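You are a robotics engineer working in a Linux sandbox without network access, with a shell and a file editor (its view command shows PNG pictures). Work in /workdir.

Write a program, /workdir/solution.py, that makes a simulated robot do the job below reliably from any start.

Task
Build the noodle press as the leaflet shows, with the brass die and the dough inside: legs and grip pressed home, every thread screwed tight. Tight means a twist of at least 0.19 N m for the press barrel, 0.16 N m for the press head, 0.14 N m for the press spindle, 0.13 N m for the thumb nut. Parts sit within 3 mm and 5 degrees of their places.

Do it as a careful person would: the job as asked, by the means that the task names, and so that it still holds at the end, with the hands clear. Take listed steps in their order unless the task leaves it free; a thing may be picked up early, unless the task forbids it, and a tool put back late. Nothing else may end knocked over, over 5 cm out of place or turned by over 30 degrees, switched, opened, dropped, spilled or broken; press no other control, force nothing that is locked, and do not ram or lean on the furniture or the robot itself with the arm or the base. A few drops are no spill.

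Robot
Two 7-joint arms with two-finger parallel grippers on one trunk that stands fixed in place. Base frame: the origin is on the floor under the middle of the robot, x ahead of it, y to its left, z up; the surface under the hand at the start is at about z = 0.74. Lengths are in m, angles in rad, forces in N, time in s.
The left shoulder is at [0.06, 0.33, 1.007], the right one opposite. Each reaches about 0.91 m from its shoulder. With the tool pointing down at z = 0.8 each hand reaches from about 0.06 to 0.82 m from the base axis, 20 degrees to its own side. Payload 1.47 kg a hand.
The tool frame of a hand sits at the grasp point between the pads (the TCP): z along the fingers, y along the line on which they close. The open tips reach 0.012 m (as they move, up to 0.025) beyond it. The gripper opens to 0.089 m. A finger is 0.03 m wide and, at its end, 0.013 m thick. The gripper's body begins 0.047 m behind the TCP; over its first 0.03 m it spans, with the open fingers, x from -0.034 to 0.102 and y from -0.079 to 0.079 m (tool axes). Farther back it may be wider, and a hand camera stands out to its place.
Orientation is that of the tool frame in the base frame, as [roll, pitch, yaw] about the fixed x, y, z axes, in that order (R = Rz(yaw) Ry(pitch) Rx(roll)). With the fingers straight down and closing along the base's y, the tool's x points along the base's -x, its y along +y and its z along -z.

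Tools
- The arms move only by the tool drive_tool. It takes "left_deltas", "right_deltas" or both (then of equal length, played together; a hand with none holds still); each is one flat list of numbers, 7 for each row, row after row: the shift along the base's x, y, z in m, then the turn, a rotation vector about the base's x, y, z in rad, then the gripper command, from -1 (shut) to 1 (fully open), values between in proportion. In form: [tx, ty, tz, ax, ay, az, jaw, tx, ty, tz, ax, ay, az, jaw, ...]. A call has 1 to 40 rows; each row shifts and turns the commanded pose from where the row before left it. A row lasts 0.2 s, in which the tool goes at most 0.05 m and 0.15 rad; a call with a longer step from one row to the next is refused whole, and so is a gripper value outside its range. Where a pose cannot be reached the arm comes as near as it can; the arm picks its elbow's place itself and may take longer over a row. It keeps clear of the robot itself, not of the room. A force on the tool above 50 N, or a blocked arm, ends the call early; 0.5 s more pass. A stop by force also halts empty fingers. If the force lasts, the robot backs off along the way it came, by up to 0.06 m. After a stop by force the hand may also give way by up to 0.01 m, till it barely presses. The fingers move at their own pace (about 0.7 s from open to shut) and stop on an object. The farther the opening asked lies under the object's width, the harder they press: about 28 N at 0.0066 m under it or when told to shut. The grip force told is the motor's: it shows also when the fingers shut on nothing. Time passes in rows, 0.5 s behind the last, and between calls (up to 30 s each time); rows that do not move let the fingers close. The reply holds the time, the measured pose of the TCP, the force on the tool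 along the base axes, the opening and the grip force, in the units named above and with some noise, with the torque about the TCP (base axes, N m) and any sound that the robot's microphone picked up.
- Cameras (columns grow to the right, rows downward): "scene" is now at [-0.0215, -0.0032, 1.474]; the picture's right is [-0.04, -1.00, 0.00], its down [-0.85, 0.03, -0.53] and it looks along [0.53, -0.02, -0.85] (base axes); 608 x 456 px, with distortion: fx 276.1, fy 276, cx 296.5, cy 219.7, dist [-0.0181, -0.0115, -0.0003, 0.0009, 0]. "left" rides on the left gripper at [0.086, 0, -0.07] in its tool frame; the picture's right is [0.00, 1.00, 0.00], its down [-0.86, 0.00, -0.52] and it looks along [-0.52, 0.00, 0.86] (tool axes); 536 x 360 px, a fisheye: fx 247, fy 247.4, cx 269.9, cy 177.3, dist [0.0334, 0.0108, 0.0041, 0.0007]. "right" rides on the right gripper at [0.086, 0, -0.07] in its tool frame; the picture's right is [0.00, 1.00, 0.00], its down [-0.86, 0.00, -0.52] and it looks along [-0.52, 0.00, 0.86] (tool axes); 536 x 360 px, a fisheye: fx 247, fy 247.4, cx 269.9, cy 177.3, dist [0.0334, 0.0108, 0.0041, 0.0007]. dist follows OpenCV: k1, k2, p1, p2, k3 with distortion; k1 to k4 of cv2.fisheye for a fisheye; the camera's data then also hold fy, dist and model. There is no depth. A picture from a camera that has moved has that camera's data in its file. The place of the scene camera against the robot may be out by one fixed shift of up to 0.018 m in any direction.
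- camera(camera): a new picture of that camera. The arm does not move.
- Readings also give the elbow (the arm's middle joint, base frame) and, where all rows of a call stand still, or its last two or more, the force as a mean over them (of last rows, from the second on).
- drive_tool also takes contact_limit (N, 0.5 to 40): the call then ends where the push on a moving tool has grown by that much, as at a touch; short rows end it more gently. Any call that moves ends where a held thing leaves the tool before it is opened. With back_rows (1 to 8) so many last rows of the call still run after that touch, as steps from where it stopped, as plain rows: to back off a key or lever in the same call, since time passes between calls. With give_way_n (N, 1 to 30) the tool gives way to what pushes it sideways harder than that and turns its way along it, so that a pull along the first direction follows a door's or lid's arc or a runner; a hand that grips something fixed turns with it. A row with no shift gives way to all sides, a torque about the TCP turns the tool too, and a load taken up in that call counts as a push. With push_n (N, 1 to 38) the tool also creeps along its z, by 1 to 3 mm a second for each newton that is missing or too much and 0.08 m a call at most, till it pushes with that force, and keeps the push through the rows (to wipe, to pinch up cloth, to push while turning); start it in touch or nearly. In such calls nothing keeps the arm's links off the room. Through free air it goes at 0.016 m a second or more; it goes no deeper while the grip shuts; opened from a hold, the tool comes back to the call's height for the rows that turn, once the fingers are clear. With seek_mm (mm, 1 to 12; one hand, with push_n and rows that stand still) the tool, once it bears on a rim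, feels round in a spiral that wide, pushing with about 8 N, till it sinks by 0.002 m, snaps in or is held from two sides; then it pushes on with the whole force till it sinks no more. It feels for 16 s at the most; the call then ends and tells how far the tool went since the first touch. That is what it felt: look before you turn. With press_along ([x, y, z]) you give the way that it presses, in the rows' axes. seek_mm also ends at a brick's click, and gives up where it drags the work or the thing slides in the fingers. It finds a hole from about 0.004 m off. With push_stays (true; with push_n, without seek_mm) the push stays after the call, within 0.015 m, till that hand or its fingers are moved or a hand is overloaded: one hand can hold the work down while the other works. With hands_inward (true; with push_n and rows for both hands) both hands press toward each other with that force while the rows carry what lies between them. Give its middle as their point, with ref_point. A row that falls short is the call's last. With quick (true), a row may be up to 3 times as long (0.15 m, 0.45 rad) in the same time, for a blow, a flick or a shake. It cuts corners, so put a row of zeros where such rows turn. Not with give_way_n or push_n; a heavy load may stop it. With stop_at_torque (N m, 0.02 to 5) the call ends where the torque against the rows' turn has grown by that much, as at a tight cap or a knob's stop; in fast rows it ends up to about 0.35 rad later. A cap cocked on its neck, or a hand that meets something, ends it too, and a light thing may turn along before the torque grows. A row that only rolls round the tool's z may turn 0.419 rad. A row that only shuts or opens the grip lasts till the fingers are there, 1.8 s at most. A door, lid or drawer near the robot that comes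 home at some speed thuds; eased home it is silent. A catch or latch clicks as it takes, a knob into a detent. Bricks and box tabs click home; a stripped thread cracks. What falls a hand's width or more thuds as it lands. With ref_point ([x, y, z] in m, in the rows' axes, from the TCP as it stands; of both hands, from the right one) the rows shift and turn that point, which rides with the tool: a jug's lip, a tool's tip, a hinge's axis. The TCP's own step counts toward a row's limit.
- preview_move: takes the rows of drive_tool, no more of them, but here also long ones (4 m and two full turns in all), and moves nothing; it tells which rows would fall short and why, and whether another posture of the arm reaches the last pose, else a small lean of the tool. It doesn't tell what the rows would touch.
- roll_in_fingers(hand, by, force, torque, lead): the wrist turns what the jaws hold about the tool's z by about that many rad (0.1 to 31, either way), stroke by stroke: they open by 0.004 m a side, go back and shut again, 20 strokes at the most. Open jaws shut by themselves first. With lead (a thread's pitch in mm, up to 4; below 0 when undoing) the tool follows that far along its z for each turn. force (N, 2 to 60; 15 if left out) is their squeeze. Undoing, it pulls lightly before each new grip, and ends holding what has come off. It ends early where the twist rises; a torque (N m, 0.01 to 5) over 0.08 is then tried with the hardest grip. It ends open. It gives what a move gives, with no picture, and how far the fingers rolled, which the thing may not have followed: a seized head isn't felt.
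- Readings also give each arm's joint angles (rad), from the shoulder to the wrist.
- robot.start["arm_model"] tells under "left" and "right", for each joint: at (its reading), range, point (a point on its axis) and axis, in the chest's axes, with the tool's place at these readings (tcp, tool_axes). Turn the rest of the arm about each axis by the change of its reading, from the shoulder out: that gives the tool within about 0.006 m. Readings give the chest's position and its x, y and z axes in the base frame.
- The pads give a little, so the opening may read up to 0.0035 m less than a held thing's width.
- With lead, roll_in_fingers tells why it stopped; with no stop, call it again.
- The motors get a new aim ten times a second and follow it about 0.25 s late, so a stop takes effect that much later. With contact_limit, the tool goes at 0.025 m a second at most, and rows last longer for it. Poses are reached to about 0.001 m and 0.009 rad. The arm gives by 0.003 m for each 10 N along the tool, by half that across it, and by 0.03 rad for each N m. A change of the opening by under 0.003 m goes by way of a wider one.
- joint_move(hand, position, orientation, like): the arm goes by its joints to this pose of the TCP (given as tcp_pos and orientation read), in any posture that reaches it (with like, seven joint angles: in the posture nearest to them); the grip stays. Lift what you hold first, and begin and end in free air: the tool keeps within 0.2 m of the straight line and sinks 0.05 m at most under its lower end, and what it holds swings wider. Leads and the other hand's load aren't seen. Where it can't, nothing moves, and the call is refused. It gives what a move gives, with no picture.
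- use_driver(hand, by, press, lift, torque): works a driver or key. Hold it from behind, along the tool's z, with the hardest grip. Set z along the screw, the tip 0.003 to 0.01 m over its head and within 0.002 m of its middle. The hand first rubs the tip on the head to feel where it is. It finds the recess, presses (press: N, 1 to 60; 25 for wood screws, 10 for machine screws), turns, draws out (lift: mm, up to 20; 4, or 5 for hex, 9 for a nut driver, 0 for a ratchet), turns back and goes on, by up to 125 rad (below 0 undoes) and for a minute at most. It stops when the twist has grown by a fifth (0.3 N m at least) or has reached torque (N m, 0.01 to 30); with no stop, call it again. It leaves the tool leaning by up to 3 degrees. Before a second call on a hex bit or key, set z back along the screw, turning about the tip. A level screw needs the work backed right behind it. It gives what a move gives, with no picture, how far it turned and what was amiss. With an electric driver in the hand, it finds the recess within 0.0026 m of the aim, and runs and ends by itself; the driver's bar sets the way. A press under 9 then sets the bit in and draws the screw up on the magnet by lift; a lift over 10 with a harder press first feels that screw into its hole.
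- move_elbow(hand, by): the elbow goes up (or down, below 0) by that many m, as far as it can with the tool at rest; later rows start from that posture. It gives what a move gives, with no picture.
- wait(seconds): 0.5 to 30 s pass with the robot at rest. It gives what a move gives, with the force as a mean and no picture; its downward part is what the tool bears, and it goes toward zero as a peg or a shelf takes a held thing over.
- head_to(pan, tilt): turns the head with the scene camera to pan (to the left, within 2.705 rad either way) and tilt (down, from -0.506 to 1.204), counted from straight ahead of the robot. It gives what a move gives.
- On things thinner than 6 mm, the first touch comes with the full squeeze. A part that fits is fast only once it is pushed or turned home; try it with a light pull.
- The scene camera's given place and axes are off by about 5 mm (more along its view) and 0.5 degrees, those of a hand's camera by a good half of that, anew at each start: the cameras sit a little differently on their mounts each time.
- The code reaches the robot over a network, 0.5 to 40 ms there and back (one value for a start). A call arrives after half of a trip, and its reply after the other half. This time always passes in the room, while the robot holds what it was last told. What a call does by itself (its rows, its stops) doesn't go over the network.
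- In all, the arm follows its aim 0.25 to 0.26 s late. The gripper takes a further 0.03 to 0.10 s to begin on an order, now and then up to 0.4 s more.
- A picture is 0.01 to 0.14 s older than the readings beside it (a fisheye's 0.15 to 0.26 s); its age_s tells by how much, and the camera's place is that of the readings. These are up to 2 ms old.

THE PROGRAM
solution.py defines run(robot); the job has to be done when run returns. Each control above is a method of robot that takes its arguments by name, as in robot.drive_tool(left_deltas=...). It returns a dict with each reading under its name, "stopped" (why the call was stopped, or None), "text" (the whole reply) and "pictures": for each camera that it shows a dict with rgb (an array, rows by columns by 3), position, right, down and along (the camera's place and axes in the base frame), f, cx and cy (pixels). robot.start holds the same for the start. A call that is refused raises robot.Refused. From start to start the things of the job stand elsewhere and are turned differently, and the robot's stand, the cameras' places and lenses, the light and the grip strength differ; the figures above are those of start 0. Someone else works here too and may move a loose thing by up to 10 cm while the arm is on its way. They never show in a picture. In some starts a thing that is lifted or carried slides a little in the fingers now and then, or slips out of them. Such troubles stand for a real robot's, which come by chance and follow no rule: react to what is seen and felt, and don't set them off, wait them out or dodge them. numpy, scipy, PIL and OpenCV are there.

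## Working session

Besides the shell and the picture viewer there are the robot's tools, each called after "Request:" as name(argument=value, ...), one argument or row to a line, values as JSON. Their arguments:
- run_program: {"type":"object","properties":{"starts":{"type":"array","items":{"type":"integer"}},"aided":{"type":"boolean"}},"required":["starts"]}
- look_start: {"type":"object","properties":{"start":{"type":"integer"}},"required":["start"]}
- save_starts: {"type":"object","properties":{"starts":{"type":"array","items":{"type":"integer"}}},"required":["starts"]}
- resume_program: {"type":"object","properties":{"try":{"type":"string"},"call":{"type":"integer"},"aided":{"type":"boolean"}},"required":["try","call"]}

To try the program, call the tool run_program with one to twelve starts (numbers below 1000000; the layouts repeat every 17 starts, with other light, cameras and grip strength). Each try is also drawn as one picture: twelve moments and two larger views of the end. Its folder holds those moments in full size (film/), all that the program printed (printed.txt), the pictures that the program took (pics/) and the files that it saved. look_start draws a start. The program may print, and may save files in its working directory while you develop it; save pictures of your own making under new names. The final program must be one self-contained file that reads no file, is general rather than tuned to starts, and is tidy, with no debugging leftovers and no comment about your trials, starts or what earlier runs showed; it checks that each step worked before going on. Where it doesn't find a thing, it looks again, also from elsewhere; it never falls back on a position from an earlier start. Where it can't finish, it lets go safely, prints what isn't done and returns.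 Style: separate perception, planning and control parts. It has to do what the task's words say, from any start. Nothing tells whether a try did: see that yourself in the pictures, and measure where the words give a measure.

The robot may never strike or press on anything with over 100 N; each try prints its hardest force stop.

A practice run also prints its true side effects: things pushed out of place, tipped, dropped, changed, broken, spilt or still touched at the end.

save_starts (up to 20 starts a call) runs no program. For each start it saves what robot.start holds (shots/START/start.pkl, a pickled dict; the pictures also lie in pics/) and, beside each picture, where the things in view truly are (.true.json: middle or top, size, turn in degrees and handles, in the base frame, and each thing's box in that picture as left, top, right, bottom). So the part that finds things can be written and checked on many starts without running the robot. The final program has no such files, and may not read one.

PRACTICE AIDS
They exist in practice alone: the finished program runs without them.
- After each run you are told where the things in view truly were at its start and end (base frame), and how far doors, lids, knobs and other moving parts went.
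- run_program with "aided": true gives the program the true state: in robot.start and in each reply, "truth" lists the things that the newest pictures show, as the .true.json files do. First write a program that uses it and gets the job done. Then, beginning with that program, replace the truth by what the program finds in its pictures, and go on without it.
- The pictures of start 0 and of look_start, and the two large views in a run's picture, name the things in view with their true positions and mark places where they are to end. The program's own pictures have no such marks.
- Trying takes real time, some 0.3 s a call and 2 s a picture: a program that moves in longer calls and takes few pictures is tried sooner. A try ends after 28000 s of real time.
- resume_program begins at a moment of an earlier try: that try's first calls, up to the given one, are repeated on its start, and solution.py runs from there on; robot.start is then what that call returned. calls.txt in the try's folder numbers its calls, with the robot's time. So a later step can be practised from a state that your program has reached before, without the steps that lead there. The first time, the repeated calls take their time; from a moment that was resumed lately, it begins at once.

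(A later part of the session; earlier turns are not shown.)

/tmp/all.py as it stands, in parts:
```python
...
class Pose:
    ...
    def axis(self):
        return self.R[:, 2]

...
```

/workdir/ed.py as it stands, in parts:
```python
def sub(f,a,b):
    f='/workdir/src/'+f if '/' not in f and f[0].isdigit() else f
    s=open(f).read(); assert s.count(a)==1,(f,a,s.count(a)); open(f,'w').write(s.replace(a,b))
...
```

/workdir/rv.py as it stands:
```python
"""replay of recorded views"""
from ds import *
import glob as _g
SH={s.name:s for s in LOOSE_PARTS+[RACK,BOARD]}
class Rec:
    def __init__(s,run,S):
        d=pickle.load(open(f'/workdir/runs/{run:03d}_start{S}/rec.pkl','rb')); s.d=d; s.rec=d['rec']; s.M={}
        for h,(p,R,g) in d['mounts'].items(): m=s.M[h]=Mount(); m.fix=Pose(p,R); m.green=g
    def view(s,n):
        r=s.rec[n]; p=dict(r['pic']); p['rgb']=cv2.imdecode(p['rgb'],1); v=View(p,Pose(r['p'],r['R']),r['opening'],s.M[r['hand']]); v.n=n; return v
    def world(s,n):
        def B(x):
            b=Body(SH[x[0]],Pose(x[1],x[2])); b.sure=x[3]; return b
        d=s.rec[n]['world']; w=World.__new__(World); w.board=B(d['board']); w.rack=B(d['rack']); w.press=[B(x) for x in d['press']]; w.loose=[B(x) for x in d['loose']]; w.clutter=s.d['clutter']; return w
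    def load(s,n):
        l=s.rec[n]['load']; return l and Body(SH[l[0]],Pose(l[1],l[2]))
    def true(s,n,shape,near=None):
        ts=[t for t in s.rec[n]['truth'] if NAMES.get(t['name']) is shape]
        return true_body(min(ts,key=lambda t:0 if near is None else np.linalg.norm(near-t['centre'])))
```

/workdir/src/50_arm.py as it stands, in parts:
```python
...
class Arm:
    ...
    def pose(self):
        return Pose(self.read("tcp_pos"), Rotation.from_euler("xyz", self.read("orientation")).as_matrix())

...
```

```bash
cd /workdir && wc -l src/*.py && cat src/32_search.py
```

```text
   102 src/00_head.py
   286 src/10_models.py
   295 src/20_vision.py
    84 src/30_table.py
   272 src/32_search.py
   194 src/34_world.py
   143 src/40_plan.py
   384 src/42_grasp.py
   168 src/50_arm.py
   469 src/60_build.py
  2397 total
NEVER_INVERTED = (DISH, DOUGH, STEEL_DIE)      # for these, upside down is no different or past help


def orientations(shape, tilts, step=0.35):
    """The orientations at these tilts that look different from one another."""
    spins = np.arange(0, shape.period - 0.01, step * 0.75) if shape.period > 2 else [0.0]
    for tilt in tilts:
        count = max(1, round(2 * math.pi * math.sin(tilt) / step))
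        for bearing in np.arange(count) * 2 * math.pi / count:
            for spin in spins:
                yield yaw_turn(bearing) @ turn([0, tilt, 0]) @ yaw_turn(spin)


def nudged(body):
    """Copies of a body to start fits from; one with arms is also turned a little, as like edges lie side by side."""
    angles = (0.0, -0.09, 0.09) if body.shape in (COLLAR, CRANK) else (0.0,)
    return [Body(body.shape, body.pose.turned(turn(angle * body.pose.axis), body.middle)) for angle in angles]


def end_for_end(body):
    """A body's pose with its two ends exchanged."""
    return body.pose.turned(turn(math.pi * body.pose.R[:, 0]), body.middle)


def best_of(rated):
    """Of pairs (rating, thing), the pair with the highest rating."""
    return max(rated, key=lambda pair: pair[0])


def depth_picture(view, body):
    """How far from the camera the body is at each pixel; infinite beside it."""
    points = body.points()
    pixels = np.round(view.project(points)).astype(int)
    distances = np.linalg.norm(points - view.camera.p, axis=1)
    inside = ((pixels >= 0) & (pixels < view.size)).all(1)
    depth = np.full(view.size[::-1], np.inf, np.float32)
    if inside.any():
        np.minimum.at(depth, (pixels[inside, 1], pixels[inside, 0]), distances[inside])
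        gaps = math.ceil(1.2 * body.shape.spacing * view.focal[0] / distances[inside].min())
        depth = cv2.dilate(cv2.erode(depth, np.ones((2 * gaps + 3,) * 2)), np.ones((2 * gaps + 1,) * 2))
    return depth


def gap_between(body, other):
    if np.linalg.norm(other.middle - body.middle) > 0.25:
        return 1.0
    return cKDTree(other.points()).query(body.points())[0].min() - other.shape.spacing / 2


class Patch:
    """What one view shows round a spot, on a square grid across the line of sight."""

    def __init__(self, view, evidence, depth, shape, spot, reach):
        self.shape, self.spot, self.cell = shape, spot, max(1.25 * shape.spacing, 2 * MM)
        self.distance = np.linalg.norm(spot - view.camera.p)
        self.axes = swing(UP, (spot - view.camera.p) / self.distance)
        self.half = math.ceil(1.1 * np.linalg.norm(shape.surface() - shape.middle, axis=1).max() / self.cell) + 3
        self.reach = math.ceil(reach / self.cell)
        line = np.arange(-self.half - self.reach, self.half + self.reach + 1) * self.cell
        pixels = view.project(spot + line[:, None, None] * self.axes[:, 0] + line[:, None] * self.axes[:, 1])
        in_front = cv2.remap(depth, pixels.astype(np.float32), None, cv2.INTER_NEAREST) < self.distance - 0.01
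        self.evidence = view.sample(evidence, pixels, cv2.BORDER_CONSTANT) * ~in_front
        self.shown = float(np.mean(self.evidence != 0))

    def template(self, R):
        """Positive over the part's silhouette and negative in a band round it."""
        local = (self.shape.coloured() - self.shape.middle) @ (R.T @ self.axes)
        cells = np.round(local[:, :2] / (self.cell * (1 + local[:, 2:] / self.distance))).astype(int) + self.half
        inside = np.zeros((2 * self.half + 1,) * 2, np.uint8)
        inside[tuple(np.clip(cells, 0, 2 * self.half).T)] = 1
        inside = cv2.morphologyEx(inside, cv2.MORPH_CLOSE, np.ones((3, 3)))
        band = cv2.dilate(inside, np.ones((5, 5))) - inside
        return (inside / inside.sum() - band / max(1, band.sum())).astype(np.float32)

    def contrast(self, R, middles):
        """How well the part's colour fills its silhouette and stops at it, with its middle at these places."""
        scores = cv2.matchTemplate(self.evidence, self.template(R), cv2.TM_CCORR)
        local = (middles - self.spot).astype(np.float32) @ self.axes.astype(np.float32)
        cells = local[..., 1::-1] / (self.cell * (1 + local[..., 2:] / self.distance)) + self.reach
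        return View.sample(scores, cells, cv2.BORDER_CONSTANT)


class Search:
    """Looks for parts in some views, in what the bodies known so far leave unexplained."""

    CELL = 0.005
    LEVELS = np.arange(0.008, 0.11, 0.01)

    def __init__(self, views, board, clutter, known, near=None):
        self.views, self.board, self.clutter, self.near, self.known = views, board, clutter, near, []
        self.depths = [np.full(view.size[::-1], np.inf, np.float32) for view in views]
        self.taken = [{} for _ in views]
        self._evidence, self._votes = {}, {}
        for body in known:
            self.explain(body)

    def ground(self):
        """A grid on the table round the board, or round the place that the search is near."""
        low, high = np.array([-0.235, -0.5]), np.array([0.33, 0.5])
        if self.near is not None:
            centre = np.clip(self.board.pose.local(self.near)[:2], low, high)
            low, high = np.maximum(low, centre - 0.16), np.minimum(high, centre + 0.16)
        return self.board.pose.apply(level_grid(low, high, self.CELL, 0.0))

    def free(self):
        return cKDTree(self.clutter[:, :2]).query(self.ground[..., :2])[0] > 0.008

    def sight_lines(self):
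        """For each view, the pixels and the distances of the levels over the grid."""
        points = (self.ground + self.LEVELS[:, None, None, None] * UP).reshape(-1, *self.ground.shape[1:])
        return [(view.project(points).astype(np.float32),
                 np.linalg.norm(points - view.camera.p, axis=-1).astype(np.float32)) for view in self.views]

    def explain(self, body):
        self.known.append(body)
        for view, depth, taken in zip(self.views, self.depths, self.taken):
            own = depth_picture(view, body)
            np.minimum(depth, own, out=depth)
            for colour in lookalikes(body.shape.colour):
                taken[colour] = np.isfinite(own) | taken.get(colour, False)
        self._evidence, self._votes = {}, {}

    def evidence(self, colour):
        """For each view, from -0.5 to 0.5 how each pixel speaks for the colour; 0 where it tells nothing."""
        if colour not in self._evidence:
            self._evidence[colour] = [
                ((view.chance(colour) - 0.5) * view.open_pixels * np.logical_not(taken.get(colour, False)))
                .astype(np.float32) for view, taken in zip(self.views, self.taken)]
        return self._evidence[colour]

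    def spots(self, shape, count):
        """Places over which most views agree on the part's colour, in a blob of about its size."""
        if shape.colour not in self._votes:
            total = weight = 0.0
            for evidence, depth, (pixels, distance) in zip(self.evidence(shape.colour), self.depths, self.sight_lines):
                said = View.sample(evidence, pixels, cv2.BORDER_CONSTANT)
                counts = (said != 0) & (cv2.remap(depth, pixels, None, cv2.INTER_NEAREST) > distance - 0.01)
                counts = counts * (0.3 / np.maximum(distance, 0.2)) ** 2
                total, weight = total + counts * (said + 0.5), weight + counts
            self._votes[shape.colour] = (total / (weight + 0.3)).reshape(len(self.LEVELS), *self.free.shape) ** 2
        plan = self._votes[shape.colour][self.LEVELS < shape.height + 0.035].max(0) * self.free
        blur = 0.22 * (shape.high - shape.low)[:2].min() / self.CELL + 0.4
        blobs = ndimage.gaussian_filter(plan, blur) - 0.7 * ndimage.gaussian_filter(plan, 2 * blur)
        peaks = np.argwhere((blobs == ndimage.maximum_filter(blobs, 5)) & (blobs > 0.03))
        return [self.ground[i, j] for i, j in sorted(peaks, key=lambda peak: -blobs[tuple(peak)])[:count]]

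    def patches(self, shape, spot, reach):
        layers = dict(zip(self.views, zip(self.evidence(shape.colour), self.depths)))
        return [Patch(view, *layers[view], shape, spot, reach) for view in nearest_views(self.views, spot)]

    def floors(self, places, margin):
        """The lowest and the highest floor within the margin of these places."""
        low, high = np.full((2, len(places)), TABLE)
        for body in [self.board] + self.known:
            local = body.pose.local(places)
            if body.shape is BASE:
                beyond, levels = np.hypot(local[:, 0], local[:, 1]) - BASE.high[0], (BASE_PLATE, BASE_PLATE)
            elif body.shape in (BOARD, RACK):
                beyond = (np.abs(local[:, :2]) - body.shape.high[:2]).max(1)
                levels = (RACK_HOLES if body.shape is RACK else BOARD.height, body.shape.height)
            else:
                continue
            low[beyond < -margin], high[beyond < margin] = body.pose.p[2] + np.array(levels)
        return np.array([low, high])

    def guess(self, shape, spot, span, turns, steps=()):
        """Score and body of the pose near a spot, resting on one of the floors, whose silhouettes fit best.

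        The best of the given orientations is then varied by those steps.
        """
        patches = self.patches(shape, spot, span + 0.015)
        if not patches:
            return 0.0, None
        places = spot * [1, 1, 0] + level_grid((-span, -span), (span, span), patches[0].cell, 0.0).reshape(-1, 3)
        places = places + self.floors(places, 0.025 if steps else 0.004)[..., None] * UP

        def best_place(R):
            middles = places - ((shape.surface() - shape.middle) @ R[2]).min() * UP
            scores = sum(patch.contrast(R, middles) for patch in patches) / (len(patches) + 0.1)
            index = np.unravel_index(scores.argmax(), scores.shape)
            return scores[index], Pose(middles[index] - R @ shape.middle, R)

        score, pose = best_of(map(best_place, turns))
        for step in steps if score > 0.15 else ():
            axes = [[math.cos(a), math.sin(a), 0] for a in THIRDS] + [UP] * (shape.period > 2)
            tries = [best_place(turn(sign * step * np.array(axis)) @ pose.R) for axis in axes for sign in (-1, 1)]
            score, pose = best_of(tries + [(score, pose)])
        return score, Body(shape, pose)

    def rate(self, body):
        """How well colour and edges together bear a body out, 0 to 1."""
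        patches = self.patches(body.shape, body.middle, body.shape.spacing)
        contrast = sum(patch.contrast(body.pose.R, body.middle[None, None])[0, 0] for patch in patches)
        return (contrast / (sum(patch.shown for patch in patches) + 0.1) + body.support) / 2

    def sharpen(self, body, tie):
        """Fits a body to the edges; gives its rating and itself."""
        body.covers = [other for other in self.known if np.linalg.norm(other.middle - body.middle) < 0.16]
        refine([([body], nearest_views(self.views, body.middle), tie)], (2.5, 2, 1.5, 1.5, 1, 0.8), coarse=2)
        return self.rate(body), body

    def right_way_round(self, *pair):
        """Of a body and its reverse, the one that accounts for more edges; in doubt, the more upright one."""
        upper, lower = sorted(pair, key=lambda body: body.pose.tilt)
        views = nearest_views(self.views, upper.middle)
        a, b = (best_fit(body, [body.pose], views, PROPPED, (2, 1.5, 1, 0.8)) for body in (upper, lower))
        gain = (b.support - 0.35) * b.shown / (a.shown + 1) - (a.support - 0.35)
        return lower if gain > 0.08 * upper.pose.axis[2] else upper

    def propped(self, body):
        """Whether the board's edge or another thing could hold the body at a slant."""
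        points = body.points()
        beyond = (np.abs(self.board.pose.local(points)[:, :2]) - BOARD.high[:2]).max(1)
        return beyond.min() < 0 < beyond.max() or any(gap_between(body, other) < 0.004 for other in self.known)

    def settle(self, body):
        """The body upright, unless the pictures clearly show it otherwise."""
        shape, invertible = body.shape, body.shape not in NEVER_INVERTED
        span = 0.006 + 0.15 * (shape.high - shape.low).max()
        upper, lower = sorted((body.pose, end_for_end(body)), key=lambda pose: pose.tilt)
        level, slanted = [], []
        for pose, way in [(upper, UP)] + [(lower, -UP)] * invertible:
            R = swing(pose.axis, way) @ pose.R
            guessed = self.guess(shape, body.middle, span, [R])[1] or Body(shape, Pose(pose.p, R))
            level.append(best_of(self.sharpen(start, STANDING) for start in nudged(guessed)))
        if body.pose.tilt > 1.2 or self.propped(body):
            _, varied = self.guess(shape, body.middle, span, [body.pose.R], (0.25, 0.15, 0.1))
            for pose in [body.pose, (varied or body).pose] + [end_for_end(body)] * invertible:
                rating, option = self.sharpen(Body(shape, pose), FREE)
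                slanted += [(rating - 0.025, option)] * (abs(option.pose.axis[2]) < math.cos(0.1))
        best = best_of(level + slanted)
        if not invertible:
            return best[1]
        if best in level:
            return self.right_way_round(*[option for _, option in level])
        return self.right_way_round(best[1], self.sharpen(Body(shape, end_for_end(best[1])), FREE)[1])

    def clashes(self, body):
        points = body.points()
        return any(other.shape is not RACK and np.linalg.norm(other.middle - body.middle) < 0.15 and
                   cKDTree(other.points()).query(points, distance_upper_bound=0.003)[0].clip(0, 1).mean() < 0.7
                   for other in self.known)

    def candidates(self, shape, tilts, count):
        tilts = [tilt for tilt in tilts if tilt < 1.6 or shape not in NEVER_INVERTED]
        span = 0.008 + 0.2 * (shape.high - shape.low)[:2].max() + 0.35 * shape.height * np.sin(tilts).max()
        height = 0.01 + shape.middle[2] * np.abs(np.cos(tilts)).mean()
        turns, steps = list(orientations(shape, tilts)), (0.2, 0.12) * (max(tilts) > 0)
        guesses = [self.guess(shape, spot + height * UP, span, turns, steps) for spot in self.spots(shape, count)]
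        guesses.sort(key=lambda pair: -pair[0])
        return [self.sharpen(body, FREE if steps else STANDING)
                for score, body in guesses[:2 + LOOSE_PARTS.count(shape)] if score > 0.15]

    def find(self, shapes):
        """Bodies for as many of these shapes as can be told; the surest are settled first."""
        missing, found = list(shapes), []
        least = 0.45 if self.near is None else 0.4
        for tilts, needed in (((0.0,), 0.6), ((0.0, 0.35), 0.58), (np.linspace(0, math.pi, 9), least)):
            candidates = [pair for shape in dict.fromkeys(missing)
                          for pair in self.candidates(shape, tilts, 3 + sum(
                              other.colour in lookalikes(shape.colour) for other in missing))]
            for _, body in sorted(candidates, key=lambda pair: -pair[0]):
                if body.shape in missing and not self.clashes(body) and self.rate(body) > needed:
                    body = self.settle(body)
                    body.sure = body.pose.tilt < 0.02 and self.rate(body) > 0.54
                    missing.remove(body.shape)
                    found.append(body)
                    self.explain(body)
        return found
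```

```bash
cd /workdir && cat g24.py && cat g15.py && cat g19.py && cat mk.sh && cat ed.py
```

```text
from rv import *
from multiprocessing import Pool
def job(a):
    run,S=a; R=Rec(run,S); groups=[]; out=[]
    for n,r in enumerate(R.rec):
        if r['where'][-2:]==['seek','look_round']:
            if groups and groups[-1][-1]==n-1 and len(groups[-1])<3: groups[-1].append(n)
            else: groups.append([n])
    last=None
    for g in groups:
        w=R.world(g[0]); vs=[R.view(n) for n in g]; place=np.mean([v.tool.p for v in vs],0); place[2]=0.77
        ms=[s for s in w.missing() if s is not STEEL_DIE]
        if not ms: continue
        sh=min(ms,key=lambda s:[x.shape for x in STEPS].index(s))
        try: t=R.true(g[-1],sh,place)
        except ValueError: continue
        key=(sh.name,tuple(t.t['centre']))
        if key==last or np.linalg.norm((np.array(t.t['centre'])-place)[:2])>0.13: continue
        last=key; t0=time.time(); f=w.search(vs,near=place).find([sh])
        if not f: out.append(f"{S} v{g[0]} {sh.name} NONE true tilt {t.t['tilt']} {t.t['centre']}"); continue
        b=f[0]; e=np.linalg.norm(b.pose.apply((sh.low+sh.high)/2)-t.t['centre'])*1e3; dt=math.degrees(b.pose.tilt)-t.t['tilt']
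        bad=(e>3 and sh is not COLLAR) or abs(dt)>7
        out.append(f"{S} v{g[0]} {sh.name} s{b.support:.2f} e{e:.1f} tilt {math.degrees(b.pose.tilt):.0f}/{t.t['tilt']} {time.time()-t0:.0f}s" if bad or t.t['tilt']>100 else '.')
    return out
if __name__=='__main__':
  jobs=[(int(d[5:8]),int(d.split('start')[1])) for d in sorted(glob.glob('runs/0[23]*_start*'))[::-1] if glob.glob(d+'/rec.pkl') and int(d[5:8])>=int(sys.argv[1])]
  with Pool(2,maxtasksperchild=1) as p:
    for o in p.imap(job,jobs): print(' | '.join(o).replace(' | .','.'),flush=True)
from rv import *
from multiprocessing import Pool
G=[]
def rwr(self, body, other_way, tie, margin):
    views = nearest_views(self.views, body.middle)
    same, other = (best_fit(body, [pose], views, tie, (2.5, 2, 1.5, 1, 0.8)) for pose in (body.pose, other_way))
    gain = (other.support - 0.35) * other.shown / (same.shown + 1) - (same.support - 0.35)
    G.append((body.shape.name,round(gain,2),round(other.support-same.support,2),round(math.degrees(body.pose.tilt)))); return body
Search.right_way_round=rwr
def job(a):
    R=Rec(*a); out=[]
    for n,r in enumerate(R.rec):
        G.clear()
        if 'approach' in r['where'][-2:]:
            v=R.view(n); w=R.world(n)
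            b=min(w.loose,key=lambda b:np.linalg.norm(np.cross(b.middle-v.tool.p,v.tool.axis)))
            if b.shape in TWO_ENDED: w.confirm(b,[v])
            out+=[('c '+g[0]+' L'*(g[3]>45),*g[1:],a[1],n) for g in G]
    G.clear(); vs=[]
    if a[1] not in (23,19,20,27,57,58,65,31): return out
    for m in R.M.values(): m.fix=Pose()
    for n,r in enumerate(R.rec):
        if r['world']: break
        vs.append(R.view(n))
    w=World(vs); old=R.world(n)
    d=[min([np.linalg.norm(o.middle-b.middle) for b in w.bodies if b.shape is o.shape]+[9]) for o in old.bodies]
    print(a[1],len(w.bodies),len(old.bodies),'%.1f'%(max(d)*1e3),sum(b.sure for b in w.loose),sum(b.sure for b in old.loose),end='; ',flush=True)
    return out+[('s '+g[0],*g[1:],a[1]) for g in G]
jobs=[(int(d[5:8]),int(d.split('start')[1])) for d in glob.glob('runs/02[5-8]_start*') if glob.glob(d+'/rec.pkl')]
with Pool(2,maxtasksperchild=1) as p: res=sum(p.map(job,jobs,1),[])
print()
for name in sorted({r[0] for r in res}):
    rs=sorted([r for r in res if r[0]==name],key=lambda r:-r[1]); print(name,len(rs),'median',np.median([r[1] for r in rs]),*[tuple(float(x) for x in r[1:]) for r in rs[:5]])
import mock
from mock import *
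import rv
def setup(run,S,n):
    R=rv.Rec(run,S); r=Mock(S%17); b=Builder(r); r.b=b; r.width=0
    d=R.rec[n]['world']
    def B(x):
        o=Body({**SH,'rack':RACK,'board':BOARD}[x[0]],Pose(x[1],x[2])); o.sure=True; return o
    w=World.__new__(World); w.board=B(d['board']); w.rack=B(d['rack']); w.press=[B(x) for x in d['press']]; w.loose=[B(x) for x in d['loose']]; w.clutter=R.d['clutter']
    b.world=w; b.planner=Planner(w,b.arms)
    for a in b.arms: r.set(a.hand,a.parking,a.parked_angles); a.aim=a.pose
    lg=b.let_go; b.let_go=lambda a:(setattr(r,'width',0),lg(a))[1]
    ap=b.approach; b.doubt=lambda body:setattr(body,'sure',True)
    def approach(m):
        r.width=m.grasp.width
        print('  ',m.body.shape.name,m.arm.hand,m.final,'c%.1f'%m.cost,'lean%.0f'%math.degrees(m.grasp.lean),'d%.0f'%(m.grasp.kind[3]*1e3),'hold%.0f'%(m.grasp.hold*1e3),m.body.middle,'->',m.target.p,'tilt%.0f'%math.degrees(m.target.tilt),'t%.0f'%(time.time()-b.t0))
        return ap(m)
    b.approach=approach; b.t0=time.time()
    return b
def tryfit(b,shape):
    try: b.fit([s for s in STEPS if s.shape is shape][0]); print('  ok bad',b.link.robot.bad)
    except Trouble as e: print('  TROUBLE',e)
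if __name__=='__main__':
    b=setup(28,61,104); tryfit(b,CRANK)
    b=setup(28,60,83); tryfit(b,NUT)
    for sh,n,S in ((NUT,106,54),(DIE,38,57),(BARREL,38,57),(GRIP,83,60)):
        b=setup(28,S,n); o=b.world.loose_parts(sh)[0]; print(sh.name,o.middle)
        for st in STEPS[len(b.world.press)-1:]:
            if st.shape is sh: break
            b.world.press.append(Body(st.shape,b.world.seat_of(st))); b.world.loose=[x for x in b.world.loose if x.shape is not st.shape]
        o.pose=resting(sh,np.r_[o.middle[:2],0.75],turn([math.pi,0,0])) if sh is not GRIP else resting(sh,np.r_[0.45,-0.2,0.75],turn([math.pi,0,0])); tryfit(b,sh)
#!/bin/bash
# mk.sh experiment.py : sources + dev helpers + experiment
cd /workdir; cat src/*.py devtail.py "$@" > solution.py; python3 -m py_compile solution.py && date
def sub(f,a,b):
    f='/workdir/src/'+f if '/' not in f and f[0].isdigit() else f
    s=open(f).read(); assert s.count(a)==1,(f,a,s.count(a)); open(f,'w').write(s.replace(a,b))
def between(f,a,b,new):
    f='/workdir/src/'+f if '/' not in f and f[0].isdigit() else f
    s=open(f).read(); assert s.count(a)==1,(f,a,s.count(a)); i=s.index(a); j=s.index(b,i) if b else len(s); open(f,'w').write(s[:i]+new+s[j:])
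```

```bash
cd /workdir && export OMP_NUM_THREADS=1 OPENBLAS_NUM_THREADS=1 && python3 - <<'E'
from ed import *
sub('32_search.py','''                slanted += [(rating - 0.025, option)] * (abs(option.pose.axis[2]) < math.cos(0.1))
''','''                if abs(option.pose.axis[2]) < math.cos(0.1):
                    slanted.append((rating - 0.025, option))
''')
E
grep -n "\] \* (" src/*.py; ./mk.sh xw.py; cat rv.py; (time timeout 560 python3 g24.py 30) 2>&1 | tail -30
```

```text
src/20_vision.py:71:        return local[..., :2] * (angle * self._bend(angle) / off)[..., None] * self.focal + self.centre
src/32_search.py:188:            axes = [[math.cos(a), math.sin(a), 0] for a in THIRDS] + [UP] * (shape.period > 2)
src/40_plan.py:30:            R = R @ turn(self.axes[i] * (angles[i] - self.zero[i]))
src/42_grasp.py:183:                    outward = (target.R @ body.shape.middle)[0] * (not may_drop)
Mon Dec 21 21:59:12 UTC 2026
"""replay of recorded views"""
from ds import *
import glob as _g
SH={s.name:s for s in LOOSE_PARTS+[RACK,BOARD]}
class Rec:
    def __init__(s,run,S):
        d=pickle.load(open(f'/workdir/runs/{run:03d}_start{S}/rec.pkl','rb')); s.d=d; s.rec=d['rec']; s.M={}
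        for h,(p,R,g) in d['mounts'].items(): m=s.M[h]=Mount(); m.fix=Pose(p,R); m.green=g
    def view(s,n):
        r=s.rec[n]; p=dict(r['pic']); p['rgb']=cv2.imdecode(p['rgb'],1); v=View(p,Pose(r['p'],r['R']),r['opening'],s.M[r['hand']]); v.n=n; return v
    def world(s,n):
        def B(x):
            b=Body(SH[x[0]],Pose(x[1],x[2])); b.sure=x[3]; return b
        d=s.rec[n]['world']; w=World.__new__(World); w.board=B(d['board']); w.rack=B(d['rack']); w.press=[B(x) for x in d['press']]; w.loose=[B(x) for x in d['loose']]; w.clutter=s.d['clutter']; return w
    def load(s,n):
        l=s.rec[n]['load']; return l and Body(SH[l[0]],Pose(l[1],l[2]))
    def true(s,n,shape,near=None):
        ts=[t for t in s.rec[n]['truth'] if NAMES.get(t['name']) is shape]
        return true_body(min(ts,key=lambda t:0 if near is None else np.linalg.norm(near-t['centre'])))
.....
multiprocessing.pool.RemoteTraceback: 
"""
Traceback (most recent call last):
  File "/workdir/g24.py", line 19, in job
    last=key; t0=time.time(); f=w.search(vs,near=place).find([sh])
                                ~~~~~~~~~~~~~~~~~~~~~~~~~~~~^^^^^^
  File "<string>", line 1031, in find
  File "<string>", line 1019, in candidates
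TypeError: can't multiply sequence by non-int of type 'numpy.bool'
"""

The above exception was the direct cause of the following exception:

Traceback (most recent call last):
  File "/workdir/g24.py", line 28, in <module>
    for o in p.imap(job,jobs): print(' | '.join(o).replace(' | .','.'),flush=True)
             ~~~~~~^^^^^^^^^^
TypeError: can't multiply sequence by non-int of type 'numpy.bool'

real	0m7.516s
user	0m12.356s
sys	0m1.412s
```

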